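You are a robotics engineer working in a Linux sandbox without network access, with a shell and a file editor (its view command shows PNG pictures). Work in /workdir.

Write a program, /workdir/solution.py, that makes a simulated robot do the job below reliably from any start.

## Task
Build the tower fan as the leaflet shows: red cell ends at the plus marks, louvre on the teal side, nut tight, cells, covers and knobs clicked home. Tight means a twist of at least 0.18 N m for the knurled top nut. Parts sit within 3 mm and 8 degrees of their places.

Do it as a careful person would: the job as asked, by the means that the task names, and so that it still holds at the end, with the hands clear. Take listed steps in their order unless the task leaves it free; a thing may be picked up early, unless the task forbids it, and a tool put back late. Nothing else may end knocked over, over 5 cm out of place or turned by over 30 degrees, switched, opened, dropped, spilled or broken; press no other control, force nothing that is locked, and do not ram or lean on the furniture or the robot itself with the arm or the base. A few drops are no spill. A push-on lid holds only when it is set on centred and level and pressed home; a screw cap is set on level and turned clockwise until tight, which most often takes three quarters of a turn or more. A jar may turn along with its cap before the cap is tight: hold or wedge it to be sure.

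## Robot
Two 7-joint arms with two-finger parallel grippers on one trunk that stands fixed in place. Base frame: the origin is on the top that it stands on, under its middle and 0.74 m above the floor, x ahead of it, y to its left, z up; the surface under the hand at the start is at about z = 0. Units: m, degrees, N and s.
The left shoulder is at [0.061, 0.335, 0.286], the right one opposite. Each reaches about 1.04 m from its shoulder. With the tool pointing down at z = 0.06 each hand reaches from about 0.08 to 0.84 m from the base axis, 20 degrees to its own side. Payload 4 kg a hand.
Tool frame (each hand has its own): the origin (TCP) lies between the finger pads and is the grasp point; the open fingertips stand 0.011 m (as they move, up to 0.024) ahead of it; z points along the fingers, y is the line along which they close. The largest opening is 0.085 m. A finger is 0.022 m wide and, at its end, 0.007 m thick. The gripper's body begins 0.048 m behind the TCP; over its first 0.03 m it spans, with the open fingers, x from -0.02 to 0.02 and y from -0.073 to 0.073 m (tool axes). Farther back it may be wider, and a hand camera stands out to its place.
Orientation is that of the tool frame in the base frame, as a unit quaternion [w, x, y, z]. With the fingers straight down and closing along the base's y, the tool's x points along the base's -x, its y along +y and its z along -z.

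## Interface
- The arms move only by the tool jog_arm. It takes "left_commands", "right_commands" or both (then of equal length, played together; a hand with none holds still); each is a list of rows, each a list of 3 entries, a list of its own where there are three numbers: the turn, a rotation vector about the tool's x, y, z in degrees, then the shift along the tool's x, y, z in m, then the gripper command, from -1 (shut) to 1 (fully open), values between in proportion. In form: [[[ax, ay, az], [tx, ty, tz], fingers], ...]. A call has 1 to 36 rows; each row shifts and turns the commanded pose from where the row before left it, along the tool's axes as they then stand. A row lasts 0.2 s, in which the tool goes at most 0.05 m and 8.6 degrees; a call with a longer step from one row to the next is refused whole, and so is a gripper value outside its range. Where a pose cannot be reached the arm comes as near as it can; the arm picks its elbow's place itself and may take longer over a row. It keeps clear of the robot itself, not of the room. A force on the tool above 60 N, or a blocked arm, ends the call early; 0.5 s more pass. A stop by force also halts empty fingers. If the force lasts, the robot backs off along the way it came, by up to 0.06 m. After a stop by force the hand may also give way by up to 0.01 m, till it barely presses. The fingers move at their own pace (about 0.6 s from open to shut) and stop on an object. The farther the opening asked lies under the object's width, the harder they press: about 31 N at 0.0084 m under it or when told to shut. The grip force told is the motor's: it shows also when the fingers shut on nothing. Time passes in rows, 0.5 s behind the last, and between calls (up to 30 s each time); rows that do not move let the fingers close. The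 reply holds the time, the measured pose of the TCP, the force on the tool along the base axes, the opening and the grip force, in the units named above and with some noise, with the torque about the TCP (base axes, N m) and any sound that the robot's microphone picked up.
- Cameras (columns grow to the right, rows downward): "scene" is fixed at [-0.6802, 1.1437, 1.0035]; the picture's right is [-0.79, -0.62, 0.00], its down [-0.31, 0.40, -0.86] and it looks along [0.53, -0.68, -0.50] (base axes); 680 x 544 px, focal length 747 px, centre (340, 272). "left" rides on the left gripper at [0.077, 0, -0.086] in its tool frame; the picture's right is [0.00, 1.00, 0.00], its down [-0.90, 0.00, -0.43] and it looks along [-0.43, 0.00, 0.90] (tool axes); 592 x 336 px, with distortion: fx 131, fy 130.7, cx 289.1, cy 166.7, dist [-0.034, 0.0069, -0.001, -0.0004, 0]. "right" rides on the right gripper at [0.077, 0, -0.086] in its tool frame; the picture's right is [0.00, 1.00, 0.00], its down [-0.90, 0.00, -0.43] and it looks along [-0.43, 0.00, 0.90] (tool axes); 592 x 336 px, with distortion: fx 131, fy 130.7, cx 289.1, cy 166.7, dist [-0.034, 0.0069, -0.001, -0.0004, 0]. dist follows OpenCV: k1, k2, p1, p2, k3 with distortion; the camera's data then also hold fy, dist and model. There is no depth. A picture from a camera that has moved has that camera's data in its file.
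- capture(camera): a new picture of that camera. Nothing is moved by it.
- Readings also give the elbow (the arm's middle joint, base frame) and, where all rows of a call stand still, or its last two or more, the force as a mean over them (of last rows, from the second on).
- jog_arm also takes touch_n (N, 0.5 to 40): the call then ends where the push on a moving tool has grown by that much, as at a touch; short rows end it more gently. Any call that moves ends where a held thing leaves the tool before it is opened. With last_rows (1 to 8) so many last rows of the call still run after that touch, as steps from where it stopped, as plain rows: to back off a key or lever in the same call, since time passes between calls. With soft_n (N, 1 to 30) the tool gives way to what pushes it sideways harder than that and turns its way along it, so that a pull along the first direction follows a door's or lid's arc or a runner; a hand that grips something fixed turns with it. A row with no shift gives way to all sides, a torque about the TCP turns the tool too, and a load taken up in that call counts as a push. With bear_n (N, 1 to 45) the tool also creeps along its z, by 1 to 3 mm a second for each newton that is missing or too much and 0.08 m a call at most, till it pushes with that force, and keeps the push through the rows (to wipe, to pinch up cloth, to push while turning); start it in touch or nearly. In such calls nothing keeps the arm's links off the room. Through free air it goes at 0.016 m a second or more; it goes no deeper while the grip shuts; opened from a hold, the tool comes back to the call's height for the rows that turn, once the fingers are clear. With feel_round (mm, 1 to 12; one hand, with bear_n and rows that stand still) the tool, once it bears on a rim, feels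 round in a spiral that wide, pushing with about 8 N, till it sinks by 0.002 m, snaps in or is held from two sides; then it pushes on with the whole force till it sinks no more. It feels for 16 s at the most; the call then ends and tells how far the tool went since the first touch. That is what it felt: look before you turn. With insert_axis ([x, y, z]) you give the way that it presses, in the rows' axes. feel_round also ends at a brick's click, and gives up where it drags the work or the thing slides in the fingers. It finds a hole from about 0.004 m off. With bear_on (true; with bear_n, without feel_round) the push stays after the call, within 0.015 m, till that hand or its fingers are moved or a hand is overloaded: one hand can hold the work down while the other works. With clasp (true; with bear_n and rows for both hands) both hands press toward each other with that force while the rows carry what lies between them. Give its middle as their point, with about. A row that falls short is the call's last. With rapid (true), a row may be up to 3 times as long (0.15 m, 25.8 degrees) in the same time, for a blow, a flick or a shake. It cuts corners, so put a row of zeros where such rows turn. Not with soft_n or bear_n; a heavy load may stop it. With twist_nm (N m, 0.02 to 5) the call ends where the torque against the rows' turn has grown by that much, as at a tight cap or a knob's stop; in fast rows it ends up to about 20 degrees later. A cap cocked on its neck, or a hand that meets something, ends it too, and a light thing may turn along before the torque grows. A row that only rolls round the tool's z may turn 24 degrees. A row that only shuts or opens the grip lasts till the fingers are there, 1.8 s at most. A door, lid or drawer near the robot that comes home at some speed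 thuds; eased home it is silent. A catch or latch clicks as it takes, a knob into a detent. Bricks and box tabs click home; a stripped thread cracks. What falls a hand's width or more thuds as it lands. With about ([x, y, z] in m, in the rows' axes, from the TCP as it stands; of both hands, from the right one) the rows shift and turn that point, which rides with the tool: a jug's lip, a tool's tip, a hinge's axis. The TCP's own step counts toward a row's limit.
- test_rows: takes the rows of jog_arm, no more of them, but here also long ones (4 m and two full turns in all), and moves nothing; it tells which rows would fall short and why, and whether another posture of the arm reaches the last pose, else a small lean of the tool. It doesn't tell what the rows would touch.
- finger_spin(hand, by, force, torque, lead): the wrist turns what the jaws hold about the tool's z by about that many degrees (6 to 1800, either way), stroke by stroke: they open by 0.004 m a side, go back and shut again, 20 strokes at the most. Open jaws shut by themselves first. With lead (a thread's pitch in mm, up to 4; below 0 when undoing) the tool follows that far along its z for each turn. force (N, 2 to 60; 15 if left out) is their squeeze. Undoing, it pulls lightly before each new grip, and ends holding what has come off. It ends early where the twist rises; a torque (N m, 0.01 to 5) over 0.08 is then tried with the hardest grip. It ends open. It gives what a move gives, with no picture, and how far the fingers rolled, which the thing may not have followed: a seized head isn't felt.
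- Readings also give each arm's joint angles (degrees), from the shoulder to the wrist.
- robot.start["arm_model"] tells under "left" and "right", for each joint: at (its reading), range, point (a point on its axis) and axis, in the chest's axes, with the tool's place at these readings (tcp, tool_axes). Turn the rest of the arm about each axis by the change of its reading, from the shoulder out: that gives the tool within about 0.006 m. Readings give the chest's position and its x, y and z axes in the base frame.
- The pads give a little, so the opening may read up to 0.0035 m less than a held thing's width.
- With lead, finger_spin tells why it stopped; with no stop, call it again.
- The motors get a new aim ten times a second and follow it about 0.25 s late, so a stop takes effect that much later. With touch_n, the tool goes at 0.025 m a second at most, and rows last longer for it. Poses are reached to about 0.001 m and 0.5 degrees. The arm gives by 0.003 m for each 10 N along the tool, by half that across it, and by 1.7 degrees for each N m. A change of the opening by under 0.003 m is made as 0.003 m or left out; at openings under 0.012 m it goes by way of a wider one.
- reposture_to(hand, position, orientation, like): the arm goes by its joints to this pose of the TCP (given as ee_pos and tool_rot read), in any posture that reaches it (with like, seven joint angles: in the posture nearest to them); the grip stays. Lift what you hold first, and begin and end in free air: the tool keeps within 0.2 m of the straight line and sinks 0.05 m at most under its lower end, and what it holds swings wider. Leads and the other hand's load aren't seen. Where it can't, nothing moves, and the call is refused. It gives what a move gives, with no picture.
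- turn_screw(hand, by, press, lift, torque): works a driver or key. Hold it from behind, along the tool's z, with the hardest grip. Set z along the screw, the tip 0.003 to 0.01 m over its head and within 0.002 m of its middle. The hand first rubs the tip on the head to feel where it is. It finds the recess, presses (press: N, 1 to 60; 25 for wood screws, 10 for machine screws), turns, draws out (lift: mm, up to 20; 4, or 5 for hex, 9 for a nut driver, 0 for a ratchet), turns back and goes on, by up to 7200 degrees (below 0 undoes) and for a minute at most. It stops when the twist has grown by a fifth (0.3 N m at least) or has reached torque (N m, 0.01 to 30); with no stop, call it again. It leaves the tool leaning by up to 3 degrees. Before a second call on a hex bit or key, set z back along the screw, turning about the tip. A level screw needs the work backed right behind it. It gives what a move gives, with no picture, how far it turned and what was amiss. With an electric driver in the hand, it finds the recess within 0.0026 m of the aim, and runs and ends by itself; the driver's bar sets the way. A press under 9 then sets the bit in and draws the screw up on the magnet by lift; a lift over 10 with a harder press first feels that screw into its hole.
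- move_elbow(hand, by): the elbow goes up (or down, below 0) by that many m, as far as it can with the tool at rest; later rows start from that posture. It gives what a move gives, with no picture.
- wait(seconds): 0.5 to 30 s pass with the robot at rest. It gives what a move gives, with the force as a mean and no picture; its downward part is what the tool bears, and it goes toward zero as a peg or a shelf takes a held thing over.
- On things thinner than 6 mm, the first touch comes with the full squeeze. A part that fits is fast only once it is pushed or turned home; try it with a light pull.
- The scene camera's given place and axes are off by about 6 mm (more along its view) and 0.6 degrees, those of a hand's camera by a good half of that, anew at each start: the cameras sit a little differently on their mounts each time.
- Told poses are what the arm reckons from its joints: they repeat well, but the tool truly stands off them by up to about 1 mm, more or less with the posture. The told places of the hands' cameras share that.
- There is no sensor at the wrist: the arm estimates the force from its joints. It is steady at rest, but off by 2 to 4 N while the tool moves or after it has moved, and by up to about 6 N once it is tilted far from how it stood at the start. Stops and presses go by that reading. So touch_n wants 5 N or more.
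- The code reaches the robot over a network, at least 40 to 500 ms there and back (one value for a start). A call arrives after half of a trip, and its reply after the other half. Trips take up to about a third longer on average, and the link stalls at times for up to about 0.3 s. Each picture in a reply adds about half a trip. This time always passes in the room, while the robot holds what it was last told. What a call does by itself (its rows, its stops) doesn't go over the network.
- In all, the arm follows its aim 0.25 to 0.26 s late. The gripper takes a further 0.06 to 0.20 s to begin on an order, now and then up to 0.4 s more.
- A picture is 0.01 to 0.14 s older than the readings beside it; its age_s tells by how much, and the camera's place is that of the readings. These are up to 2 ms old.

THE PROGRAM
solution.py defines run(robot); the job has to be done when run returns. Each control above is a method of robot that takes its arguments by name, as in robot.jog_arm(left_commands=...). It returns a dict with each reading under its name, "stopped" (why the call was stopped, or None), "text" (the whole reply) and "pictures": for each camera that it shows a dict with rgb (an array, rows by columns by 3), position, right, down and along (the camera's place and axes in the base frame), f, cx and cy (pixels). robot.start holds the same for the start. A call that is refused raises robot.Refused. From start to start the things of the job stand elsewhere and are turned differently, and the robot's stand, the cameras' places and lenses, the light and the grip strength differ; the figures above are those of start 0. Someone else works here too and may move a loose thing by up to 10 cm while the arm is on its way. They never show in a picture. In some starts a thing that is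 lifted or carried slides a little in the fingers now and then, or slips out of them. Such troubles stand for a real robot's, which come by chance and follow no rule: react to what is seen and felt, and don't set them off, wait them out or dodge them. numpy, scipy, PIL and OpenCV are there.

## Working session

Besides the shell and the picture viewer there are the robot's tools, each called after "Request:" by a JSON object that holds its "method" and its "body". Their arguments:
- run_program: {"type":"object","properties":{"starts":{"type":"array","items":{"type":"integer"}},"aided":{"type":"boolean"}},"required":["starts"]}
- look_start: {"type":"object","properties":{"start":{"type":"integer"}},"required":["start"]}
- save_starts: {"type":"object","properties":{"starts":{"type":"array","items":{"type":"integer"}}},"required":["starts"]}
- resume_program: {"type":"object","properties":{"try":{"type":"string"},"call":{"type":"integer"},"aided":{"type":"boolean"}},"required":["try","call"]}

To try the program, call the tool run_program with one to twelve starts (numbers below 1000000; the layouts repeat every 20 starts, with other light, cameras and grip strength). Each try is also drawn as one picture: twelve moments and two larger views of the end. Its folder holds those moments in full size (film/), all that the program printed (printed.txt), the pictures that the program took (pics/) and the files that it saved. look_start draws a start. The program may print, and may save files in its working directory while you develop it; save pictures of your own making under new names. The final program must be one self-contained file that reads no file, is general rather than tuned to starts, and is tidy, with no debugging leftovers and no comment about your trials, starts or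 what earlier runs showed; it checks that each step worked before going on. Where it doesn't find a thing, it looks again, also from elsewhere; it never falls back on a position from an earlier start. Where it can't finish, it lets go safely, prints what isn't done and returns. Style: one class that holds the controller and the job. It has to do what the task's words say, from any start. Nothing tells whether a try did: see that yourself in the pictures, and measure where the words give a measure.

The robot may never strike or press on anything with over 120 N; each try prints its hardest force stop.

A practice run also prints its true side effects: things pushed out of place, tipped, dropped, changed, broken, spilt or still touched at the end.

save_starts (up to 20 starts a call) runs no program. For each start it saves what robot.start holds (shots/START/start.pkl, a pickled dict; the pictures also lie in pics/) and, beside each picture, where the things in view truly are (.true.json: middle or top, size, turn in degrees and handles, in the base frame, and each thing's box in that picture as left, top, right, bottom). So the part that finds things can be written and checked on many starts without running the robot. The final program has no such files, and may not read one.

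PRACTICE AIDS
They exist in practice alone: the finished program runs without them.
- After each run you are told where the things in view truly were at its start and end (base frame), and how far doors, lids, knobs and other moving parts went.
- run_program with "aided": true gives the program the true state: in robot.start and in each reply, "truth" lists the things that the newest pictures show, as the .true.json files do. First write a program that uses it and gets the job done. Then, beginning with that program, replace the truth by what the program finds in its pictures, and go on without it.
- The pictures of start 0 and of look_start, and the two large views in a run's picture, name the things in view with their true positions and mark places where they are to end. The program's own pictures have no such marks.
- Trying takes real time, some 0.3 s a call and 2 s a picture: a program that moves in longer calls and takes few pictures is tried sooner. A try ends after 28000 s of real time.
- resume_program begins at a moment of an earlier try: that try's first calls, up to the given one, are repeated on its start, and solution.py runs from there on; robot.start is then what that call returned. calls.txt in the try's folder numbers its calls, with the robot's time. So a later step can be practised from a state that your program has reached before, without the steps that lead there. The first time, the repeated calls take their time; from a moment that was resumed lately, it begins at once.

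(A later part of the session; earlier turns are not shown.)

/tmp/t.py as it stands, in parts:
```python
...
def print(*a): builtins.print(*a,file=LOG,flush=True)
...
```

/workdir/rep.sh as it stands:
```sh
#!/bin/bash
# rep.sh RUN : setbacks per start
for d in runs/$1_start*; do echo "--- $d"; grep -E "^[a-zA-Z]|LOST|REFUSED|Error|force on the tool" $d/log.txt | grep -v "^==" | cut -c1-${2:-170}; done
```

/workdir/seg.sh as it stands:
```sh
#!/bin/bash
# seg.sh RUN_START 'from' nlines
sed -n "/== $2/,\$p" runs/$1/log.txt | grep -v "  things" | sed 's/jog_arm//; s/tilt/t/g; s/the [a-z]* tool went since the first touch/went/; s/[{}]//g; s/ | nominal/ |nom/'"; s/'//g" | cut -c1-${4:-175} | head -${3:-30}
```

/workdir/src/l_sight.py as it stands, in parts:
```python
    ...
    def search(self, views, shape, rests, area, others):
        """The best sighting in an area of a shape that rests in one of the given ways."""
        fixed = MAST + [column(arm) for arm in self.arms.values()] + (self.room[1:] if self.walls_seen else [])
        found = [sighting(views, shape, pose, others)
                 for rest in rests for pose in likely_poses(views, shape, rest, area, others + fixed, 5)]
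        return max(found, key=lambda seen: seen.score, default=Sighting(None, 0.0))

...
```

```bash
cd /workdir && ls runs | tail -30 && ls runs/014_start44 | head -20 && ls runs/014_start44/film && ./rep.sh 014 | head -120
```

```text
010_start26
010_start27
010_start29
010_start30
010_start32
010_start33
010_start36
010_start37
011_start40
011_start41
011_start42
011_start43
011_start48
011_start55
011_start56
011_start57
012_start42
013_start42
014_start40
014_start41
014_start43
014_start44
014_start45
014_start46
014_start47
014_start48
014_start49
014_start55
014_start56
014_start57
calls.txt
cap_0006_survey.pkl
cap_0010_survey.pkl
cap_0015_survey.pkl
cap_0018_survey.pkl
cap_0022_survey.pkl
cap_0025_survey.pkl
cap_0029_survey.pkl
cap_0032_survey.pkl
cap_0035_spin.pkl
cap_0037_spin.pkl
cap_0039_spin.pkl
cap_0041_spin.pkl
cap_0048_spin.pkl
cap_0050_spin.pkl
cap_0052_spin.pkl
cap_0054_spin.pkl
cap_0059_take_cell.pkl
cap_0067_put_cell.pkl
cap_0070_put_cell.pkl
00_0s.png
01_34s.png
02_89s.png
03_119s.png
04_178s.png
05_221s.png
06_314s.png
07_394s.png
08_491s.png
09_608s.png
10_922s.png
11_1041s.png
--- runs/014_start40
  LOST 142 jog_arm [169.0, 144.0, 153.0] after 10.9 s  heard: thud stopped in row 9 (right hand): the held thing left the to
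second cover: the cover has left the fingers
ring motor: the right hand fell short
  LOST 516 jog_arm [-36.0, -266.0, 80.0] after 7.2 s  stopped in row 4 (left hand): the held thing left the tool; the comma
nut: the nut has left the fingers
END 671 1527.9
--- runs/014_start41
first side: the first side does not go in
  REFUSED 465 jog_arm [0] None knob jog_arm was refused: 42 is not a number from 0.5 to 40
second knob: jog_arm was refused: 42 is not a number from 0.5 to 40
  REFUSED 480 jog_arm [0] None knob jog_arm was refused: 42 is not a number from 0.5 to 40
second knob: jog_arm was refused: 42 is not a number from 0.5 to 40
second knob: there is no way to put the knob down
second knob: there is no way to put the knob down
Not done: second knob
END 485 1224.5
--- runs/014_start43
first cell: the cell is not where it was
second cell: the cell cannot be reached
second cell: the cell cannot be reached
second cell: the cell cannot be reached
second cell: the cell cannot be reached
Not done: second cell, first cover, second cover, ring motor, first drum, second drum, third drum, first side, second side, louvre, mesh, top plate, nut, first knob, seco
END 302 728.2
--- runs/014_start44
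END 457 1041.1
--- runs/014_start45
second cell: no grip suits the second cell
second cell: no grip suits the second cell
second cell: no grip suits the second cell
second cell: no grip suits the second cell
Not done: second cell, first cover, second cover, ring motor, first drum, second drum, third drum, first side, second side, louvre, mesh, top plate, nut, first knob, seco
END 306 646.2
--- runs/014_start46
END 427 1013.8
--- runs/014_start47
END 462 1152.7
--- runs/014_start48
  # 290 jog_arm {} [377.9, -260.7, 215.3] z 163.5 F [1.0, -0.1, 3.8] Tz -0.03 w 0.0552 |  stops so far: 1, the hardest at 62 N stopped in row 5 (right hand): the force on
first side: the right hand was stopped: stopped in row 5 (right hand): the force on the tool passed its limit at 62 N (the readings are from after the stop); the commande
  # 296 jog_arm {} [373.5, -261.6, 209.6] z 163.8 F [2.1, -2.6, -1.6] Tz 0.16 w 0.0552 |  stops so far: 2, the hardest at 86 N stopped in row 7 (right hand): the force on
first side: the right hand was stopped: stopped in row 7 (right hand): the force on the tool passed its limit at 86 N (the readings are from after the stop); the commande
first side: the rack is not to be seen
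first side: the rack is not to be seen
Not done: first side, second side, louvre, mesh, top plate, nut, first knob, second knob
END 351 710.6
--- runs/014_start49
END 428 1032.3
--- runs/014_start55
  REFUSED 82 jog_arm [0] None cell jog_arm was refused: 42 is not a number from 0.5 to 40
first cell: jog_arm was refused: 42 is not a number from 0.5 to 40
  REFUSED 100 jog_arm [0] None cell jog_arm was refused: 42 is not a number from 0.5 to 40
first cell: jog_arm was refused: 42 is not a number from 0.5 to 40
  LOST 103 jog_arm [299.0, -51.0, 259.0] after 79.8 s  heard: thud stopped in row 5 (left hand): the held thing left the too
first cell: the cell has left the fingers
  LOST 207 jog_arm [181.0, 111.0, 152.0] after 11.0 s  heard: thud stopped in row 6 (right hand): the held thing left the to
first cover: the cover has left the fingers
  LOST 560 reposture_to [193.0, -221.0, 175.0] after 14.9 s stopped (left hand): the held thing left the tool; the commanded pose 
first knob: the knob has left the fingers
first knob: the first knob does not go in
  REFUSED 716 jog_arm [0] None knob jog_arm was refused: 42 is not a number from 0.5 to 40
first knob: jog_arm was refused: 42 is not a number from 0.5 to 40
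  REFUSED 803 jog_arm [0] None knob jog_arm was refused: 42 is not a number from 0.5 to 40
first knob: jog_arm was refused: 42 is not a number from 0.5 to 40
Not done: first knob, second knob
END 805 1991.6
--- runs/014_start56
nut: the left arm finds no free way
  REFUSED 519 jog_arm [0] None knob jog_arm was refused: 42 is not a number from 0.5 to 40
second knob: jog_arm was refused: 42 is not a number from 0.5 to 40
  REFUSED 534 jog_arm [0] None knob jog_arm was refused: 42 is not a number from 0.5 to 40
second knob: jog_arm was refused: 42 is not a number from 0.5 to 40
END 623 1430.4
--- runs/014_start57
top plate: the top plate does not go in
top plate: the top plate does not go in
top plate: the base is not to be seen
top plate: the top plate does not go in
Not done: top plate, nut, first knob, second knob
END 511 1230.3
```

View /workdir/start0/pics/000_scene.png

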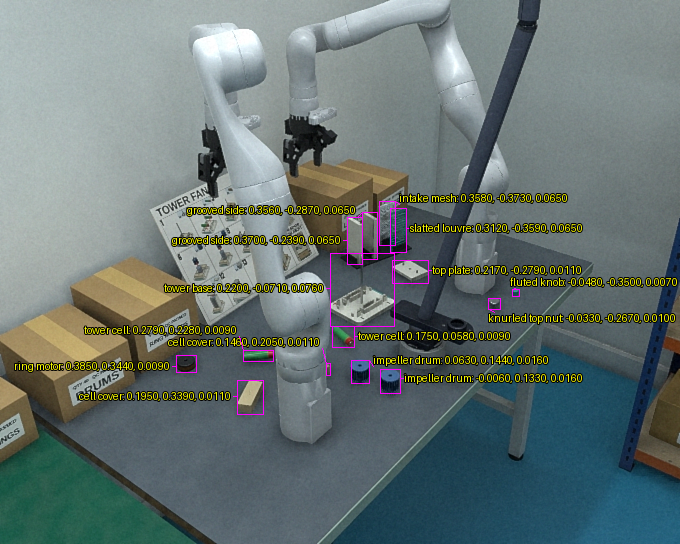

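```bash
cd /workdir && ./seg.sh 014_start41 "first knob" 50 200; echo; ./seg.sh 014_start55 "first cell" 26 200
```

```text
== first knob call 415 clock 1093.3 cpu 53
  aim 419 knob [0.69] [0.72] moved [-0.4, 0.4, -0.0] err [0.6, -1.8, -0.0] yaw 0 t 0.0/0
  grasp left pitch -36 [178.0, -508.0, 7.0]
  hold 428 [0.4, 0.43] 26 moved [-1.3, 0.2, -0.7] [-0.1, -0.0, 0.0] err [0.0, -0.9, 0.7] yaw 0 t 0.3/0 |nom [0.5, -0.4, -0.6] yaw 0 t 0.3/0
  tower 428 0.76 299 moved [1.3, -0.3, -0.2] err [0.8, -1.3, 0.9] yaw -0.1 t 0.0/0
  hold 431 [0.49, 0.5] 18 moved [-1.4, 0.3, -0.7] [-0.1, 0.0, 0.0] err [-0.4, -1.6, 0.7] yaw 0 t 0.2/0 |nom [0.1, -1.1, -0.7] yaw 0 t 0.2/0
  tower 431 0.71 325 moved [-0.0, -0.3, 0.2] err [0.8, -1.6, 1.1] yaw -0.1 t 0.0/0
  home 147.6
  # 433  touch_n: 8 [66.3, -172.0, 175.6] z 155.2 F [-0.4, -0.5, 1.2] Tz 0.22 w 0.0156 |  TOUCH
  # 434  bear_n: 12, feel_round: 4 [63.6, -172.1, 168.9] z 148.6 F [1.3, -0.8, 2.4] Tz 0.02 w 0.0156 |  went: [-0.0029, -0.0002, -0.0065] stopped in row 2 (left hand): it sank and bears again, or is h
  # 435  touch_n: 8 [63.5, -172.3, 168.9] z 148.6 F [0.8, -0.9, 2.3] Tz 0.01 w 0.0156 | 
  # 436  touch_n: 30 [63.2, -172.6, 165.6] z 145.4 F [0.3, 5.3, 28.4] Tz 0.05 w 0.0156 |  heard: snap
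  # 437   [63.2, -172.7, 165.7] z 145.4 F [0.0, 1.8, 14.8] Tz 0.06 w 0.0156 | 
  tower 441 0.73 293 moved [0.1, -0.1, 0.1] err [0.9, -1.7, 1.3] yaw -0.1 t 0.0/0
== second knob call 441 clock 1143.5 cpu 55
  aim 447 knob [0.59] [0.67] moved [-0.1, 0.7, -0.0] err [0.9, 0.4, -0.0] yaw 0 t 0.0/0
  grasp right pitch -36 [99.0, -433.0, 7.0]
  hold 455 [0.54, 0.55] 25 moved [-0.8, -0.1, -0.1] [0.1, 0.0, -0.0] err [0.1, -0.0, 1.0] yaw 0 t 0.1/0 |nom [0.7, 0.1, 0.5] yaw 0 t 0.1/0
  tower 455 0.7 280 moved [0.0, 1.1, -0.5] err [1.0, -0.6, 0.7] yaw 0.0 t 0.0/0
  hold 458 [0.61, 0.64] 26 moved [-0.7, 0.0, -0.7] [-0.0, -0.1, 0.0] err [0.9, -0.2, 0.6] yaw 0 t 0.2/0 |nom [1.1, -0.1, -0.4] yaw 0 t 0.2/0
  tower 458 0.75 269 moved [0.0, 0.2, -0.2] err [1.0, -0.4, 0.6] yaw 0.0 t 0.0/0
  home 147.1
  # 460  touch_n: 8 [110.9, -151.6, 170.8] z 149.4 F [2.7, -1.1, 4.9] Tz -0.43 w 0.0156 | 
  # 461  touch_n: 30 [111.2, -151.4, 165.8] z 144.4 F [-0.4, -0.3, 0.1] Tz -0.16 w 0.0156 |  TOUCH
  # 462   [111.1, -151.6, 165.9] z 144.5 F [0.9, 1.8, -1.5] Tz -0.11 w 0.0156 | 
  # 463  touch_n: 36 [111.0, -151.5, 167.0] z 145.6 F [1.4, -1.4, 3.1] Tz -0.38 w 0.0156 |  TOUCH
  # 464   [111.0, -151.5, 167.0] z 145.6 F [1.3, -1.3, 3.1] Tz -0.4 w 0.0156 | 
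  REFUSED 465  [0] None knob jog_arm was refused: 42 is not a number from 0.5 to 40
second knob:  was refused: 42 is not a number from 0.5 to 40
  RECOVER 465
  hold 470 [0.34, 0.55] 25 moved [-3.0, -0.1, -2.8] [0.0, 1.4, 0.0] err [0.5, 0.2, -0.4] yaw 0 t 1.7/1 |nom [1.3, 0.4, -4.4] yaw 0 t 0.4/1
  tower 470 0.74 280 moved [0.3, -0.1, -0.0] err [1.3, -0.5, 0.6] yaw -0.1 t 0.0/0
  hold 473 [0.52, 0.52] 24 moved [0.1, 0.2, 0.0] [-0.1, -0.0, -0.0] err [0.7, -0.1, 0.3] yaw 0 t 0.2/1 |nom [1.3, 0.3, -3.7] yaw 0 t 1.5/1
  tower 473 0.71 259 moved [-0.2, 0.1, -0.0] err [1.1, -0.5, 0.5] yaw 0.1 t 0.0/0
  home 147.0
  # 475  touch_n: 8 [112.0, -151.3, 166.8] z 148.6 F [1.5, -1.8, 2.8] Tz -0.33 w 0.0156 | 
  # 476  touch_n: 30 [112.1, -151.1, 166.8] z 148.7 F [0.3, -1.8, 2.9] Tz -0.37 w 0.0156 |  TOUCH
  # 477   [112.0, -151.3, 166.8] z 148.6 F [0.2, -0.5, 1.9] Tz -0.29 w 0.0156 | 
  # 478  touch_n: 36 [112.1, -151.2, 166.8] z 148.6 F [0.7, -3.5, 1.5] Tz -0.47 w 0.0156 |  TOUCH
  # 479   [112.1, -151.3, 166.8] z 148.6 F [0.6, -3.7, 1.6] Tz -0.47 w 0.0156 | 
  REFUSED 480  [0] None knob jog_arm was refused: 42 is not a number from 0.5 to 40
second knob:  was refused: 42 is not a number from 0.5 to 40
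  RECOVER 480
second knob: there is no way to put the knob down
  RECOVER 482
second knob: there is no way to put the knob down
Not done: second knob
END 485 1224.5

== first cell call 54 clock 131.5 cpu 35
  aim 57 cell [0.47] [0.58] moved [0.0, 1.1, -0.0] err [1.4, 2.5, -0.2] yaw -0.3 t 0.0/0
  grasp left pitch -24 [312.0, 179.0, 9.0]
  hold 67 [0.56, 0.57] 64 moved [-0.8, 0.3, 0.0] [0.1, 0.2, 0.5] err [0.7, 2.9, -1.0] yaw -0.5 t 0.6/0 |nom [1.0, 2.2, -1.2] yaw 0.1 t 0.4/0
  tower 67 0.59 176 moved [0.6, 1.6, -0.7] err [1.8, 2.1, -0.7] yaw -0.5 t 0.0/0
  hold 70 [0.51, 0.51] 64 moved [-0.8, 0.3, 0.1] [0.1, 0.1, 0.5] err [1.6, 2.7, -1.0] yaw 0.2 t 0.4/1 |nom [1.8, 1.8, -1.2] yaw 0.7 t 0.5/1
  tower 70 0.46 183 moved [-0.3, -1.4, 0.8] err [1.5, 0.8, 0.2] yaw 0.3 t 0.0/0
  hold 73 [0.54, 0.54] 65 moved [-0.7, 0.2, 0.1] [0.1, 0.1, 0.5] err [2.1, 2.5, -0.8] yaw 0.1 t 0.2/1 |nom [2.3, 1.8, -0.9] yaw 0.7 t 0.1/1
  tower 73 0.49 184 moved [0.1, 0.2, 0.4] err [1.6, 0.9, 0.6] yaw 0.2 t 0.0/0
  home 23.6
  # 75  touch_n: 8 [156.3, -28.9, 55.4] z 36.7 F [-1.6, 2.1, 1.2] Tz -0.25 w 0.018 |  TOUCH
  # 76  bear_n: 12, feel_round: 4 [156.3, -28.2, 47.0] z 28.4 F [-1.7, 2.1, 2.6] Tz -0.13 w 0.018 |  went: [-0.0001, 0.0011, -0.0058] stopped in row 2 (left hand): it sank and bears again, or is held 
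  # 77  touch_n: 8 [156.3, -28.2, 46.9] z 28.3 F [-1.5, 2.0, 2.2] Tz -0.13 w 0.018 |  TOUCH
  # 78  touch_n: 30 [156.0, -29.0, 40.7] z 22.1 F [-2.5, 2.0, 2.7] Tz -0.09 w 0.018 |  TOUCH
  # 79   [156.3, -28.9, 40.8] z 22.2 F [-3.4, 0.1, 1.4] Tz -0.05 w 0.018 | 
  # 80  touch_n: 36 [156.3, -28.9, 40.6] z 22.0 F [-4.2, 5.3, 34.5] Tz -0.07 w 0.018 | 
  # 81   [156.3, -28.9, 40.7] z 22.1 F [-3.3, 1.6, 15.3] Tz -0.08 w 0.018 | 
  REFUSED 82  [0] None cell jog_arm was refused: 42 is not a number from 0.5 to 40
first cell:  was refused: 42 is not a number from 0.5 to 40
  RECOVER 82
  hold 87 [0.15, 0.18] 63 moved [0.6, 0.3, 0.5] [-0.1, 0.1, 0.1] err [1.7, 0.8, -9.4] yaw -0.1 t 0.2/13 |nom [1.9, 1.1, -8.8] yaw -0.1 t 0.0/13
  tower 87 0.59 177 moved [0.1, 1.0, -1.1] err [2.7, 2.0, -0.5] yaw -0.2 t 0.0/0
  hold 90 [0.22, 0.26] 64 moved [-1.3, -0.1, -0.8] [0.1, -0.5, 0.1] err [1.6, 2.4, -7.3] yaw -0.6 t 0.4/12 |nom [1.3, 1.5, -8.6] yaw -0.4 t 0.0/12
  tower 90 0.49 185 moved [-0.8, -1.0, 0.6] err [1.9, 0.9, 0.1] yaw 0.4 t 0.0/0
  hold 93 [0.21, 0.25] 65 moved [-1.2, -0.3, -0.7] [0.1, -0.4, 0.1] err [2.4, 1.4, -6.6] yaw -0.5 t 0.5/12 |nom [2.0, 0.7, -7.8] yaw -0.4 t 0.5/12
  tower 93 0.5 183 moved [-0.0, -0.1, 0.3] err [1.8, 0.8, 0.4] yaw 0.3 t 0.0/0
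```

```bash
cd /workdir && ls runs/014_start44 | grep -v -E "cap_|state_"; cat runs/014_start44/printed.txt | head; ./seg.sh 014_start44 "first side" 62 200
```

```text
calls.txt
film
film.png
log.txt
pics
printed.txt
solution.py
== first side call 241 clock 469.5 cpu 44
  aim 246 side [0.56] [] moved [0.4, 2.7, -0.2] err [-0.4, 3.0, -0.2] yaw -0.8 t 1.4/0
  grasp left pitch 12 [350.0, -325.0, 65.0]
  hold 254 [0.75, 0.83] 115 moved [-0.6, -0.2, 1.9] [-0.3, 1.1, 0.0] err [-1.6, 2.1, -1.5] yaw -0.3 t 1.2/2 |nom [-1.5, 2.0, 0.4] yaw -0.3 t 0.1/2
  tower 254 0.76 265 moved [0.5, 1.8, 0.6] err [0.2, 2.2, -0.1] yaw -0.1 t 0.0/0
  hold 257 [0.54, 0.53] 74 moved [-0.8, 0.4, -0.1] [-0.3, -0.7, -0.0] err [-2.0, 1.9, 0.7] yaw -0.8 t 1.9/1 |nom [-1.1, 2.1, 0.8] yaw -0.7 t 1.2/1
  tower 257 0.7 317 moved [-0.7, -0.6, 0.2] err [-0.5, 1.6, 0.1] yaw -0.2 t 0.0/0
  hold 260 [0.58, 0.59] 71 moved [-1.0, -0.3, 0.1] [0.1, -0.7, 0.2] err [-1.7, 3.1, -0.2] yaw -0.7 t 0.3/2 |nom [-0.8, 2.7, 0.2] yaw -0.6 t 0.6/2
  tower 260 0.73 311 moved [0.4, -0.2, -0.0] err [-0.1, 1.4, 0.0] yaw -0.3 t 0.0/0
  home 73.0
  # 262  touch_n: 8 [187.8, -179.4, 143.1] z 91.0 F [1.8, -0.6, 0.7] Tz 0.27 w 0.0543 |  TOUCH
  # 263  bear_n: 12, feel_round: 4 [185.8, -179.6, 125.3] z 73.2 F [-0.7, 0.1, 1.0] Tz 0.37 w 0.0543 |  went: [-0.002, 0.0002, -0.0177] stopped in row 2 (left hand): it sank and bears again, or is hel
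  # 264  touch_n: 8 [185.4, -179.2, 126.1] z 74.0 F [0.5, -0.4, -0.9] Tz 0.44 w 0.0543 | 
  # 265  touch_n: 15 [185.7, -179.5, 125.3] z 73.2 F [0.9, -0.7, 0.2] Tz 0.41 w 0.0543 |  TOUCH
  # 266   [185.7, -179.6, 125.3] z 73.2 F [0.9, -0.6, 0.3] Tz 0.43 w 0.0543 | 
  tower 270 0.74 281 moved [0.7, 0.9, 0.3] err [0.6, 2.3, 0.3] yaw -0.2 t 0.0/0
== second side call 270 clock 522.0 cpu 46
  aim 275 side [0.52] [] moved [-0.5, -0.2, -0.0] err [-1.1, 0.3, -0.0] yaw -0.3 t 0.1/0
  grasp right pitch -12 [373.0, -372.0, 65.0]
  hold 283 [0.73, 0.73] 136 moved [-0.2, 0.2, -0.5] [-0.2, -0.2, -0.2] err [-0.6, 0.4, 0.3] yaw 0.0 t 0.3/0 |nom [-0.4, 0.6, -0.2] yaw -0.2 t 0.1/0
  tower 283 0.63 240 moved [-2.0, -1.6, -0.4] err [-1.4, 0.7, -0.1] yaw -0.2 t 0.0/0
  hold 286 [0.71, 0.71] 136 moved [-0.5, 0.3, -0.1] [-0.0, 0.1, -0.2] err [-0.7, -0.0, 0.4] yaw -0.1 t 0.5/0 |nom [-0.3, 0.2, 0.2] yaw -0.3 t 0.5/0
  tower 286 0.65 186 moved [0.5, -0.4, -0.1] err [-0.9, 0.3, -0.3] yaw -0.1 t 0.0/0
  home 72.7
  # 288  touch_n: 8 [248.9, -191.5, 125.8] z 73.4 F [0.1, 0.2, 0.6] Tz 0.09 w 0.0539 | 
  # 289  touch_n: 15 [249.2, -191.6, 125.8] z 73.4 F [0.0, 0.1, 1.8] Tz -0.07 w 0.0539 |  TOUCH
  # 290   [249.3, -191.6, 125.8] z 73.4 F [-0.1, 0.3, 1.8] Tz -0.07 w 0.0539 | 
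  tower 294 0.63 305 moved [-0.1, 0.4, -0.2] err [-1.0, 0.7, -0.5] yaw -0.2 t 0.0/0
== louvre call 294 clock 558.6 cpu 47
  aim 297 louvre [0.71] [] moved [-0.3, 0.3, -0.1] err [0.0, 0.9, -0.6] yaw -0.3 t 2.5/3
  grasp right pitch 12 [394.0, -452.0, 64.0]
  hold 306 [0.76, 0.77] 128 moved [-0.5, 0.0, 1.3] [0.3, 0.2, -0.3] err [-1.0, 0.9, -1.4] yaw 0.2 t 0.2/0 |nom [-1.0, 0.7, -0.0] yaw -0.1 t 0.1/0
  tower 306 0.62 312 moved [-0.1, -0.0, 0.5] err [-1.1, 0.7, 0.1] yaw -0.2 t 0.0/0
  hold 309 [0.73, 0.75] 128 moved [-0.4, 0.0, 1.3] [0.2, 0.3, -0.3] err [-0.5, 0.9, -2.0] yaw -0.3 t 0.1/0 |nom [-0.5, 0.7, -0.6] yaw -0.6 t 0.4/0
  tower 309 0.65 331 moved [0.6, 0.2, 0.3] err [-0.5, 0.8, 0.4] yaw -0.4 t 0.0/0
  home 72.9
  # 311  touch_n: 8 [222.6, -162.0, 158.7] z 97.1 F [0.5, 1.8, 1.1] Tz 0.14 w 0.0548 | 
  tower 315 0.61 308 moved [-0.2, 0.1, -0.9] err [-0.7, 0.9, -0.5] yaw -0.3 t 0.0/0
== mesh call 315 clock 594.8 cpu 49
  aim 318 mesh [0.67] [] moved [-0.9, 0.1, 0.2] err [-1.5, 0.9, -0.3] yaw 0.4 t 3.3/3
  grasp right pitch -24 [435.0, -429.0, 65.0]
  hold 327 [0.88, 0.88] 143 moved [0.1, 0.1, -0.0] [0.1, 0.5, 0.2] err [-0.9, -0.3, 0.2] yaw 0.3 t 0.4/0 |nom [-1.0, -0.4, 0.2] yaw 0.5 t 0.0/0
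  tower 327 0.69 292 moved [-0.2, -0.5, 0.5] err [-0.9, 0.4, 0.0] yaw -0.2 t 0.0/0
  hold 330 [0.77, 0.77] 143 moved [0.1, 0.1, -0.0] [0.0, 0.4, 0.2] err [-0.7, 0.5, 0.1] yaw -0.1 t 0.2/0 |nom [-0.9, 0.4, 0.1] yaw 0.0 t 0.2/0
  tower 330 0.71 261 moved [0.2, -0.0, -0.5] err [-0.6, 0.4, -0.4] yaw -0.2 t 0.0/0
  home 72.1
  # 332  touch_n: 8 [214.4, -203.2, 158.5] z 97.2 F [1.4, 0.5, 1.0] Tz 0.0 w 0.0548 | 
  tower 336 0.74 253 moved [0.2, 0.1, 0.9] err [-0.4, 0.5, 0.5] yaw -0.1 t 0.0/0
== top plate call 336 clock 634.3 cpu 50
  aim 339 plate [0.75] [0.8] moved [-0.2, 1.0, 0.0] err [-0.8, 0.5, 0.0] yaw -0.5 t 0.0/0
  grasp right pitch -24 [73.0, -566.0, 11.0]
  hold 347 [0.67, 0.79] 135 moved [0.8, 0.3, -1.6] [0.1, -1.3, 0.1] err [0.8, -0.5, 0.6] yaw 0.0 t 1.1/0 |nom [-0.5, 0.1, -0.6] yaw 0.2 t 0.3/0
  tower 347 0.58 273 moved [-0.6, -0.2, -1.1] err [-1.0, 0.3, -0.6] yaw -0.3 t 0.0/0
  hold 350 [0.8, 0.8] 140 moved [0.1, 0.0, -0.0] [0.1, 0.1, 0.0] err [1.1, -0.7, 0.4] yaw -0.5 t 0.3/1 |nom [-0.2, -0.0, -0.8] yaw -0.3 t 1.3/1
  tower 350 0.6 235 moved [0.1, 0.0, 0.3] err [-0.9, 0.3, -0.3] yaw -0.3 t 0.0/0
  home 136.7
  # 352  touch_n: 8 [221.0, -186.1, 152.1] z 138.4 F [2.2, -0.6, 4.1] Tz 0.07 w 0.0581 | 
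  # 353  touch_n: 15 [221.3, -185.9, 151.7] z 138.0 F [1.7, 0.2, 3.4] Tz -0.13 w 0.0581 |  TOUCH
  # 354   [221.3, -185.9, 151.9] z 138.2 F [1.6, 0.2, 2.5] Tz -0.09 w 0.0581 | 
  tower 358 0.64 259 moved [-0.1, 0.2, 0.3] err [-1.0, 0.5, -0.0] yaw -0.3 t 0.0/0
== nut call 358 clock 673.3 cpu 52
  aim 363 nut [0.4] [0.45, 0.26, 0.26, 0.45, 0.27, 0.14] moved [0.2, -1.6, -0.0] err [0.2, -1.0, -0.0] yaw 0 t 0.0/0
```

```bash
cd /workdir && ./seg.sh 014_start57 "first side" 34 200; echo; ./seg.sh 014_start41 "first side" 22 200; ./seg.sh 014_start48 "first side" 10 200
```

```text
== first side call 244 clock 547.4 cpu 45
  aim 248 side [0.57] [] moved [0.1, 0.9, 0.3] err [1.5, 0.8, 0.3] yaw -0.3 t 1.4/0
  grasp right pitch 12 [271.0, -477.0, 65.0]
  hold 257 [0.63, 0.69] 127 moved [-0.3, -0.2, -0.9] [0.2, -1.3, 0.1] err [-0.2, 0.1, 1.0] yaw 0.2 t 1.1/1 |nom [-0.6, 0.4, 0.2] yaw 0.2 t 0.2/1
  tower 257 0.7 265 moved [0.1, -0.4, 1.2] err [1.6, -0.9, 0.7] yaw 0.3 t 0.0/0
  hold 260 [0.49, 0.76] 74 moved [-9.3, -0.1, 8.9] [0.3, -1.0, -0.1] err [7.0, -2.1, -10.6] yaw 0.5 t 0.4/0 |nom [0.4, 0.0, 0.1] yaw 0.3 t 1.3/0
  tower 260 0.6 314 moved [0.4, -0.1, -0.8] err [2.0, -1.0, -0.2] yaw 0.1 t 0.0/0
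  hold 263 [0.74, 0.74] 77 moved [-0.3, -0.1, 0.5] [0.4, 0.3, 0.0] err [7.1, -2.5, -10.8] yaw 0.5 t 0.3/0 |nom [0.2, -0.3, 0.5] yaw 0.3 t 1.0/0
  tower 263 0.64 322 moved [-0.8, 0.1, -0.2] err [1.2, -0.9, -0.4] yaw 0.3 t 0.0/0
  home 72.6
  # 265  touch_n: 8 [401.3, -210.2, 140.5] z 76.4 F [2.6, -0.7, -0.5] Tz 0.03 w 0.0539 |  TOUCH
  # 266  touch_n: 15 [401.3, -209.9, 140.4] z 76.3 F [3.0, -0.7, -0.1] Tz 0.04 w 0.0539 |  TOUCH
  # 267   [401.4, -209.7, 140.6] z 76.5 F [3.7, -0.7, -0.3] Tz 0.03 w 0.0539 | 
  tower 271 0.63 296 moved [0.2, 0.2, 0.9] err [1.3, -0.7, 0.5] yaw 0.7 t 0.0/0
== second side call 271 clock 599.6 cpu 47
  aim 275 side [0.52] [] moved [2.2, 0.9, -0.1] err [3.2, 0.5, -0.1] yaw 0.2 t 1.3/0
  grasp right pitch -12 [278.0, -427.0, 65.0]
  hold 283 [0.61, 0.72] 129 moved [1.6, 0.7, -1.7] [-0.6, 0.7, 0.3] err [1.8, -1.5, 0.7] yaw 0.5 t 1.1/1 |nom [0.2, -0.3, -0.6] yaw 0.7 t 0.1/1
  tower 283 0.52 301 moved [0.0, 0.2, -0.5] err [1.4, -0.5, -0.0] yaw 0.1 t 0.0/0
  hold 286 [0.62, 0.64] 53 moved [-1.1, 0.6, 0.4] [-0.4, -0.2, 0.3] err [-0.1, 0.3, 0.0] yaw 0.2 t 1.1/0 |nom [1.1, 0.5, 0.1] yaw 0.3 t 1.1/0
  tower 286 0.5 337 moved [-0.4, -0.3, -0.5] err [1.0, -0.8, -0.5] yaw 0.3 t 0.0/0
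  home 72.5
  # 288  touch_n: 8 [353.4, -194.6, 139.8] z 86.7 F [-0.7, 0.4, 2.0] Tz 0.02 w 0.0539 |  TOUCH
  # 289  bear_n: 12, feel_round: 4 [349.1, -193.2, 126.0] z 72.8 F [0.7, 1.4, 1.1] Tz -0.08 w 0.0539 |  went: [-0.0039, 0.0017, -0.0137] stopped in row 2 (right hand): it sank and bears again, or is h
  # 290  touch_n: 8 [349.2, -193.2, 126.0] z 72.8 F [0.7, 1.3, 0.9] Tz -0.09 w 0.0539 | 
  # 291  touch_n: 15 [349.5, -193.6, 125.9] z 72.7 F [1.1, 0.7, 0.5] Tz -0.04 w 0.0539 |  TOUCH
  # 292   [349.3, -193.2, 126.1] z 72.9 F [1.2, 2.0, 0.7] Tz -0.03 w 0.0539 | 
  tower 296 0.51 352 moved [0.3, 0.2, 0.5] err [1.3, -0.6, 0.0] yaw 0.4 t 0.0/0
== louvre call 296 clock 653.8 cpu 48
  aim 299 louvre [0.69] [] moved [-2.0, -0.3, -0.2] err [-1.0, -1.1, -0.7] yaw -0.1 t 3.9/3
  grasp right pitch -12 [241.0, -557.0, 64.0]
  hold 308 [0.67, 0.7] 133 moved [0.8, 0.2, 1.1] [-0.2, 1.5, -0.2] err [1.0, 0.2, -1.8] yaw 1.1 t 1.5/1 |nom [1.4, 0.8, -0.6] yaw 0.8 t 0.1/1
  tower 308 0.48 243 moved [0.5, -0.5, 0.0] err [1.8, -1.0, 0.0] yaw -0.1 t 0.0/0
  hold 311 [0.69, 0.69] 131 moved [-0.1, 0.1, 0.8] [-0.1, -0.4, -0.5] err [2.1, 1.7, -1.4] yaw 1.0 t 2.2/0 |nom [2.2, 1.4, -0.7] yaw 0.5 t 1.8/0

== first side call 250 clock 502.7 cpu 45
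  aim 253 side [0.8] [] moved [-0.6, -0.9, 0.1] err [0.4, -1.1, 0.1] yaw -0.2 t 0.9/0
  grasp left pitch 12 [321.0, -318.0, 65.0]
  hold 263 [0.62, 0.62] 127 moved [-0.3, 0.4, -0.2] [0.4, -0.1, 0.0] err [1.1, -0.2, 0.6] yaw -0.3 t 0.5/0 |nom [1.0, -0.7, 0.4] yaw -0.3 t 0.3/0
  tower 263 0.7 158 moved [-0.3, -0.9, 1.2] err [-0.0, -2.6, 0.3] yaw -0.4 t 0.0/0
  hold 266 [0.6, 0.6] 125 moved [0.4, 0.2, 0.9] [0.2, 1.4, 0.0] err [-0.3, -0.8, -0.3] yaw -0.3 t 1.3/1 |nom [0.4, -0.7, 0.4] yaw -0.3 t 0.6/1
  tower 266 0.71 140 moved [0.9, 1.9, 0.1] err [0.9, -0.7, 0.5] yaw -0.3 t 0.0/0
  home 73.5
  # 268  touch_n: 8 [52.0, -179.9, 139.2] z 86.4 F [-1.7, 0.1, 1.9] Tz 0.09 w 0.054 |  TOUCH
  # 269  bear_n: 12, feel_round: 4 [52.2, -180.1, 138.7] z 85.9 F [-1.0, -2.0, 8.1] Tz 0.02 w 0.054 |  went: [0.0003, 0.0002, -0.0007]
  # 270  touch_n: 8 [52.2, -179.7, 138.8] z 86.0 F [-1.1, -0.8, 0.5] Tz 0.03 w 0.054 |  TOUCH
  # 271  bear_n: 12, feel_round: 4 [52.7, -179.1, 138.2] z 85.4 F [-1.0, 1.0, 6.7] Tz -0.01 w 0.054 |  went: [-0.0003, -0.0002, -0.0006]
  # 272  touch_n: 8 [52.9, -178.7, 138.3] z 85.5 F [-1.5, -0.4, 0.7] Tz -0.02 w 0.054 |  TOUCH
first side: the first side does not go in
  RECOVER 272
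  hold 277 [0.58, 0.59] 127 moved [-0.4, 0.5, -0.6] [0.1, -0.8, 0.1] err [0.3, -0.1, -0.3] yaw -0.5 t 2.2/2 |nom [0.1, -0.8, -0.9] yaw -0.4 t 1.4/2
  tower 277 0.69 169 moved [-0.2, -1.6, -0.2] err [0.7, -2.3, 0.2] yaw -0.3 t 0.0/0
  hold 280 [0.63, 0.63] 128 moved [-0.2, 0.4, -1.0] [0.2, -0.6, -0.1] err [0.2, -1.0, 0.1] yaw 0.1 t 0.3/1 |nom [-0.0, -1.6, -0.8] yaw 0.0 t 0.6/1
  tower 280 0.7 139 moved [0.2, 1.5, 0.1] err [0.9, -0.8, 0.4] yaw -0.2 t 0.0/0
  home 73.4
  # 282  touch_n: 8 [52.6, -179.5, 125.2] z 74.4 F [-0.8, 0.3, 1.8] Tz 0.32 w 0.054 | 
  # 283  touch_n: 15 [52.2, -179.7, 124.2] z 73.4 F [0.0, 0.7, 2.9] Tz 0.21 w 0.054 |  TOUCH
== first side call 278 clock 546.3 cpu 48
  aim 281 side [0.63] [] moved [0.8, 6.3, -0.2] err [-0.7, 7.4, -0.2] yaw -1.2 t 1.1/0
  grasp right pitch 0 [342.0, -391.0, 65.0]
  hold 289 [0.58, 0.7] 119 moved [-0.1, -0.0, 0.4] [0.3, 0.5, 0.0] err [-7.9, -2.2, -0.7] yaw -1.1 t 0.6/1 |nom [-7.8, -2.1, -0.3] yaw -1.1 t 0.3/1
  tower 289 0.67 277 moved [1.2, 0.6, 0.8] err [0.3, 0.6, 0.3] yaw -0.1 t 0.0/0
  # 290   [377.9, -260.7, 215.3] z 163.5 F [1.0, -0.1, 3.8] Tz -0.03 w 0.0552 |  stops so far: 1, the hardest at 62 N stopped in row 5 (right hand): the force on the tool passed its limit at 62 N (the
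first side: the right hand was stopped: stopped in row 5 (right hand): the force on the tool passed its limit at 62 N (the readings are from after the stop); the commanded pose is now the measured one
  RECOVER 290
  hold 295 [0.37, 0.76] 121 moved [-7.4, -0.0, -6.1] [0.1, -10.8, -0.1] err [-9.9, -2.8, -15.9] yaw -0.0 t 11.2/12 |nom [-2.9, -0.6, -22.1] yaw -0.1 t 0.4/12
  tower 295 0.66 281 moved [-0.3, -0.6, -0.1] err [-0.1, -0.0, 0.2] yaw -0.3 t 0.0/0
```

```bash
cd /workdir && cat hb.py | head -60; cat dev.py | head -40
```

```text
exec(open('/workdir/off.py').read())
import re
def load(pat):
    out=[]
    for f in sorted(glob.glob('runs/01[14]_start*/cap*'+pat+'.pkl')):
        if '011_' in f and '42' not in f: continue
        s,v,d=robot_from(f); out.append((f[5:-4],s,v,truths(d)))
    return out
if __name__=='__main__':
  GROOVES=[slab(0.2,4.2,(-59,59),0,-5,y) for y in(-22.3,22.3)]
  models={'box':KINDS['side'].solids,'groove':KINDS['side'].solids+GROOVES,
    'full':[slab(6,54,(-59,59),x=2),slab(4,40.4,(-58,58),x=-3)]+[slab(4,2.6,(-58,58),0,-3,y) for y in(-25.7,25.7)]}
  D=load('put_side')
  for name,M in models.items():
    E=[];bad=[]
    for f,s,v,T in D:
        h=s.held; tool=v.told@inverse(CAMERA); v2=v._replace(solids=v.solids[1:]); ts=[t for t in T if t.kind=='side']
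        if not ts: continue
        t=min(ts,key=lambda t:gap(t.pose,tool@h.grasped)[0])
        if gap(t.pose,tool@h.grasped)[0]>0.005 or t.t['tilt']>4: continue
        n,fa=(fit_shape([v2],M,tool@h.grasped,sp,s.others(),tool) for sp in (LEANING_HOLD,SLID_HOLD))
        loc=lambda p:(p[:3,3]-t.pose[:3,3])@t.pose[:3,:3]
        E.append(np.r_[loc(n.pose)*1000,n.support,fa.support-n.support,tilt_of(n.pose)-t.t['tilt']])
        if fa.support>n.support+.08: bad.append((f[4:21],round(n.support,2),round(fa.support,2),R(loc(fa.pose))))
    E=np.array(E); print(name,len(E),'mean',E.mean(0).round(2),'sd',E.std(0).round(2),'minsup',E[:,3].min().round(2),bad)
  D=load('take_side')
  for name,M in models.items():
   for sp in ((2,2,.3,1,1,1.5),(1,1,.3,.5,.5,1)):
    E=[]
    for f,s,v,T in D:
        tool=v.told@inverse(CAMERA); p=min([t for t in s.things if t.kind=='side' and t.host is not s.base],key=lambda t:np.linalg.norm((t.pose[:3,3]-tool[:3,3])[:2]))
        ts=[t for t in T if t.kind=='side']; t=min(ts,key=lambda t:gap(t.pose,p.pose)[0])
        if gap(t.pose,p.pose)[0]>0.01: continue
        n=fit_shape([v],M,p.pose,sp,s.others(p)); loc=lambda p:(p[:3,3]-t.pose[:3,3])@t.pose[:3,:3]
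        E.append(np.r_[loc(n.pose)*1000,n.support,tilt_of(n.pose),loc(p.pose)[:2]*1000])
    E=np.array(E); print(name,sp,len(E),'mean',E.mean(0).round(2),'sd',E.std(0).round(2),'max',np.abs(E).max(0).round(1))
import numpy as np, pickle, cv2, json, glob
from scipy.spatial.transform import Rotation as Rot
from scipy.optimize import least_squares
from PIL import Image
def quatR(q): return Rot.from_quat([q[1],q[2],q[3],q[0]]).as_matrix()
class Cam:
    def __init__(s,d,corr=None):
        s.d=d; s.rgb=d['rgb']; R=np.array([d['right'],d['down'],d['along']]).T
        u,_,v=np.linalg.svd(R); s.R0=u@v; s.p0=np.array(d['position'],float)
        s.f=np.array([d['f'],d.get('fy',d['f'])]); s.c=np.array([d['cx'],d['cy']]); s.k=np.array(d.get('dist',np.zeros(5)),float)
        s.set(corr)
    def set(s,corr):
        s.R,s.p=s.R0,s.p0; s.ff=s.f; s.cc=s.c
        if corr is not None:
            s.p=s.p0+s.R0@corr[:3]; s.R=s.R0@Rot.from_rotvec(corr[3:6]).as_matrix()
            if len(corr)>6: s.ff=s.f*(1+corr[6]); s.cc=s.c+corr[7:9]
        return s
    def proj(s,P):
        q=(np.asarray(P,float)-s.p)@s.R; x=q[...,0]/q[...,2]; y=q[...,1]/q[...,2]
        k1,k2,p1,p2,k3=s.k; r=x*x+y*y; g=1+r*(k1+r*(k2+r*k3))
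        return np.stack([x*g+2*p1*x*y+p2*(r+2*x*x),y*g+p1*(r+2*y*y)+2*p2*x*y],-1)*s.ff+s.cc
    def ray(s,uv):
        t=(np.asarray(uv,float)-s.cc)/s.ff; x,y=t[...,0].copy(),t[...,1].copy(); k1,k2,p1,p2,k3=s.k
        for _ in range(15):
            r=x*x+y*y; g=1+r*(k1+r*(k2+r*k3))
            x,y=(t[...,0]-2*p1*x*y-p2*(r+2*x*x))/g,(t[...,1]-p1*(r+2*y*y)-2*p2*x*y)/g
        return np.stack([x,y,np.ones_like(x)],-1)@s.R.T
    def onz(s,uv,z):
        d=s.ray(uv); return s.p+d*((z-s.p[2])/d[...,2])[...,None]
def load(f,corr=None): return Cam(pickle.load(open(f,'rb')),corr)
def tri(cams,uvs):
    A=np.zeros((3,3));b=np.zeros(3)
    for c,uv in zip(cams,uvs):
        d=c.ray(uv); d/=np.linalg.norm(d); M=np.eye(3)-np.outer(d,d); A+=M; b+=M@c.p
    return np.linalg.solve(A,b)
def Rz(d): return Rot.from_euler('z',d,degrees=True).as_matrix()
def plane(cam,o,ex,ey,xr,yr,res,grid=0.01):
    xs=np.arange(xr[0],xr[1],res)+res/2; ys=np.arange(yr[1],yr[0],-res)-res/2
    P=np.array(o)+xs[None,:,None]*np.array(ex)+ys[:,None,None]*np.array(ey)
    uv=cam.proj(P).astype(np.float32)
```

```bash
cd /workdir && grep -h -o "heard: [a-z, ]*" runs/01[0-4]*/log.txt | sed 's/ stopped.*//; s/ the .*//; s/ stops.*//' | sort | uniq -c; python - <<'E'
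import re,glob,collections,numpy as np
S=collections.defaultdict(list)
for f in glob.glob('runs/01[14]*/log.txt'):
    k=None
    for l in open(f):
        if l.startswith('=='): k=l.split(' call')[0].split()[-1]; n=l.split(' clock')[0]
        m=re.match(r'  hold \d+ \[([\d.]+), ([\d.]+)\] (\d+)',l)
        if m: S[k].append([float(x) for x in m.groups()])
        m=re.match(r'  tower \d+ ([\d.]+) \d+ moved \[(.*?)\]',l)
        if m:
            S['tower'].append([float(m[1]),0,0]); v=np.array(eval(m[2]))
            if np.linalg.norm(v)>5: print(f,n,l[:70])
        if l.startswith('  aim'):
            v=np.array(eval(re.search(r'moved (\[.*?\])',l)[1]))
            if np.linalg.norm(v)>7: print(f,n,l[:90])
for k,v in S.items():
    v=np.array(v); print(k,len(v),'near',np.percentile(v[:,0],[0,5,25,50]).round(2),'far-near',np.percentile(v[:,1]-v[:,0],[50,90,97,100]).round(2),'count',np.percentile(v[:,2],[0,50]))
E
```

```text
      1 heard: pop
     57 heard: snap
     29 heard: snap 
      6 heard: thud
runs/011_start42/log.txt == second drum call 220   aim 225 drum [0.01] [0.0, 0.67] moved [-60.9, 54.6, 0.0] err [1.0, 0.3, -0.0] yaw 0 tilt
runs/014_start49/log.txt == second cover call 129   aim 134 cover [0.03] [0.0, 0.73] moved [54.5, -42.2, -0.0] err [-0.8, 0.7, -0.0] yaw 0.1
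runs/014_start49/log.txt == first knob call 376   tower 400 0.67 299 moved [4.6, 4.7, 0.2] err [-2.0, -0.1, -0.2] yaw 
runs/014_start40/log.txt == second cell call 81   aim 85 cell [0.01] [0.0, 0.64, 0.16, 0.15, 0.15, 0.15] moved [-5.9, 61.1, 0.0] err [0.6,
runs/014_start56/log.txt == first cell call 56   aim 61 cell [0.01] [0.0, 0.42, 0.14, 0.15] moved [-27.7, -84.3, -0.0] err [-2.8, -2.5, -
runs/014_start41/log.txt == second cell call 82   aim 85 cell [0.03] [0.0, 0.49, 0.56, 0.17, 0.13, 0.12] moved [-87.5, 33.4, -0.0] err [-1
runs/014_start57/log.txt == ring motor call 147   aim 152 motor [0.01] [0.0, 0.12, 0.13, 0.12, 0.3, 0.03] moved [-75.3, 66.9, -0.0] err [-
runs/014_start55/log.txt == second drum call 346   aim 351 drum [0.09] [0.0, 0.56, 0.22] moved [-78.2, 31.6, -0.0] err [1.7, 2.9, -0.0] yaw
cell 96 near [0.07 0.21 0.59 0.66] far-near [0.01 0.04 0.05 0.15] count [40. 66.]
tower 706 near [0.44 0.53 0.63 0.67] far-near [-0.67 -0.58 -0.5  -0.44] count [0. 0.]
cover 71 near [0.48 0.52 0.62 0.71] far-near [0.   0.01 0.02 0.02] count [ 71. 107.]
motor 42 near [0.05 0.15 0.56 0.72] far-near [0.04 0.09 0.1  0.1 ] count [51. 61.]
drum 99 near [0.45 0.56 0.64 0.68] far-near [0.01 0.05 0.09 0.14] count [54. 69.]
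side 67 near [0.33 0.42 0.57 0.63] far-near [0.01 0.09 0.17 0.39] count [ 53. 123.]
louvre 21 near [0.56 0.66 0.69 0.73] far-near [0.01 0.02 0.02 0.03] count [118. 125.]
mesh 20 near [0.65 0.68 0.71 0.76] far-near [0.   0.01 0.01 0.01] count [114.  124.5]
plate 24 near [0.59 0.6  0.75 0.8 ] far-near [0.01 0.07 0.11 0.12] count [118. 131.]
nut 18 near [0.54 0.58 0.64 0.74] far-near [0.   0.03 0.04 0.04] count [38. 39.]
knob 45 near [0.07 0.4  0.55 0.65] far-near [0.03 0.1  0.18 0.39] count [17. 22.]
```

```bash
cd /workdir && grep -E "  hold [0-9]+ \[0\.[0-3]" runs/01[14]*/log.txt | cut -c6-190 | sed 's/log.txt://'; ./seg.sh 014_start40 "ring motor" 12 200
```

```text
011_start40/  hold 113 [0.21, 0.24] 40 moved [-0.9, 0.2, -0.1] [0.0, -0.5, 0.3] err [0.9, -0.3, 159.4] yaw -111.3 tilt 1.2/170
011_start40/  hold 116 [0.07, 0.22] 42 moved [9.1, -1.3, -2.9] [0.4, 5.9, -1.0] err [-10.0, -1.2, 13.1] yaw -110.2 tilt 6.5/173
011_start40/  hold 119 [0.18, 0.22] 54 moved [0.5, 0.4, -0.1] [-0.1, 0.7, 0.1] err [1.2, -0.3, 13.8] yaw -108.1 tilt 1.6/142
011_start40/  hold 122 [0.14, 0.2] 54 moved [0.3, 0.1, -0.2] [-0.0, 0.2, 0.0] err [0.4, -0.9, 15.0] yaw -108.4 tilt 1.6/142
011_start41/  hold 295 [0.33, 0.29] 122 moved [-1.2, -0.5, 0.5] [0.1, -1.0, 0.1] err [3.8, -1.3, -0.6] yaw -0.7 tilt 2.3/1
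011_start41/  hold 298 [0.34, 0.37] 123 moved [-1.2, -0.1, 1.2] [-0.0, -0.4, 0.0] err [3.1, -0.4, -0.9] yaw -1.2 tilt 1.2/2
011_start55/  hold 454 [0.15, 0.16] 61 moved [-1.6, -0.0, -0.7] [-0.0, -0.5, 0.0] err [-244.8, 114.6, 180.1] yaw 0 tilt 1.7/180
011_start55/  hold 457 [0.09, 0.14] 61 moved [0.3, -0.2, 0.1] [0.2, 1.4, -0.1] err [-245.9, 115.4, 155.5] yaw 0 tilt 2.1/180
011_start55/  hold 460 [0.05, 0.15] 61 moved [-4.3, 0.1, -3.9] [-0.1, 1.4, 0.1] err [-247.5, 114.1, 163.3] yaw 0 tilt 1.1/180
011_start55/  hold 463 [0.18, 0.2] 51 moved [-1.0, -0.2, -0.6] [0.0, 0.1, 0.0] err [-246.9, 114.6, 158.6] yaw 0 tilt 1.4/180
011_start55/  hold 466 [0.15, 0.15] 52 moved [-0.6, -0.3, -0.5] [0.0, 0.0, 0.1] err [-246.0, 115.4, 157.2] yaw 0 tilt 1.4/180
014_start41/  hold 470 [0.34, 0.55] 25 moved [-3.0, -0.1, -2.8] [0.0, 1.4, 0.0] err [0.5, 0.2, -0.4] yaw 0 tilt 1.7/1 | nominal [1.3, 0.4, -4.4] yaw 0 tilt 0.4/1
014_start48/  hold 295 [0.37, 0.76] 121 moved [-7.4, -0.0, -6.1] [0.1, -10.8, -0.1] err [-9.9, -2.8, -15.9] yaw -0.0 tilt 11.2/12 | nominal [-2.9, -0.6, -22.1] yaw -0.1 tilt 0.4
014_start55/  hold 87 [0.15, 0.18] 63 moved [0.6, 0.3, 0.5] [-0.1, 0.1, 0.1] err [1.7, 0.8, -9.4] yaw -0.1 tilt 0.2/13 | nominal [1.9, 1.1, -8.8] yaw -0.1 tilt 0.0/13
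014_start55/  hold 90 [0.22, 0.26] 64 moved [-1.3, -0.1, -0.8] [0.1, -0.5, 0.1] err [1.6, 2.4, -7.3] yaw -0.6 tilt 0.4/12 | nominal [1.3, 1.5, -8.6] yaw -0.4 tilt 0.0/12
014_start55/  hold 93 [0.21, 0.25] 65 moved [-1.2, -0.3, -0.7] [0.1, -0.4, 0.1] err [2.4, 1.4, -6.6] yaw -0.5 tilt 0.5/12 | nominal [2.0, 0.7, -7.8] yaw -0.4 tilt 0.5/12
014_start56/  hold 524 [0.07, 0.46] 22 moved [-7.4, -0.0, -2.0] [0.0, -13.2, -0.0] err [-4.7, -52.8, 43.3] yaw 0 tilt 13.1/0 | nominal [-4.3, -46.9, 38.4] yaw 0 tilt 0.1/0
== ring motor call 223 clock 449.1 cpu 46
ring motor: the right hand fell short
  RECOVER 228
  aim 287 motor [0.53] [0.54] moved [0.0, 1.4, -0.0] err [1.0, 0.6, -0.0] yaw 0 t 0.0/0
  grasp right pitch -35 [386.0, 345.0, 9.0]
  hold 296 [0.69, 0.73] 59 moved [-0.8, 0.5, 1.5] [-0.1, 0.6, 0.0] err [1.4, -1.0, -0.7] yaw 0 t 0.7/0 |nom [0.7, 0.4, 0.0] yaw 0 t 0.2/0
  tower 296 0.71 301 moved [0.2, 0.5, -0.4] err [0.6, 1.3, -0.9] yaw -0.5 t 0.0/0
  hold 299 [0.7, 0.75] 59 moved [-0.7, 0.5, 1.3] [-0.2, 0.7, 0.0] err [2.1, -1.1, -0.7] yaw 0 t 0.1/0 |nom [1.4, 0.2, -0.1] yaw 0 t 0.6/0
  tower 299 0.73 315 moved [0.2, 0.3, 0.1] err [0.8, 1.5, -0.8] yaw -0.3 t 0.0/0
  home 22.2
  # 301  touch_n: 8 [219.4, -63.5, 180.9] z 159.1 F [-0.3, -1.0, 0.4] Tz -0.05 w 0.0392 |  TOUCH
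  # 302  bear_n: 12, feel_round: 4 [219.7, -64.8, 100.9] z 78.9 F [-0.2, 0.0, 1.1] Tz 0.19 w 0.0392 |  went: [0.0005, -0.0013, -0.0798]
```

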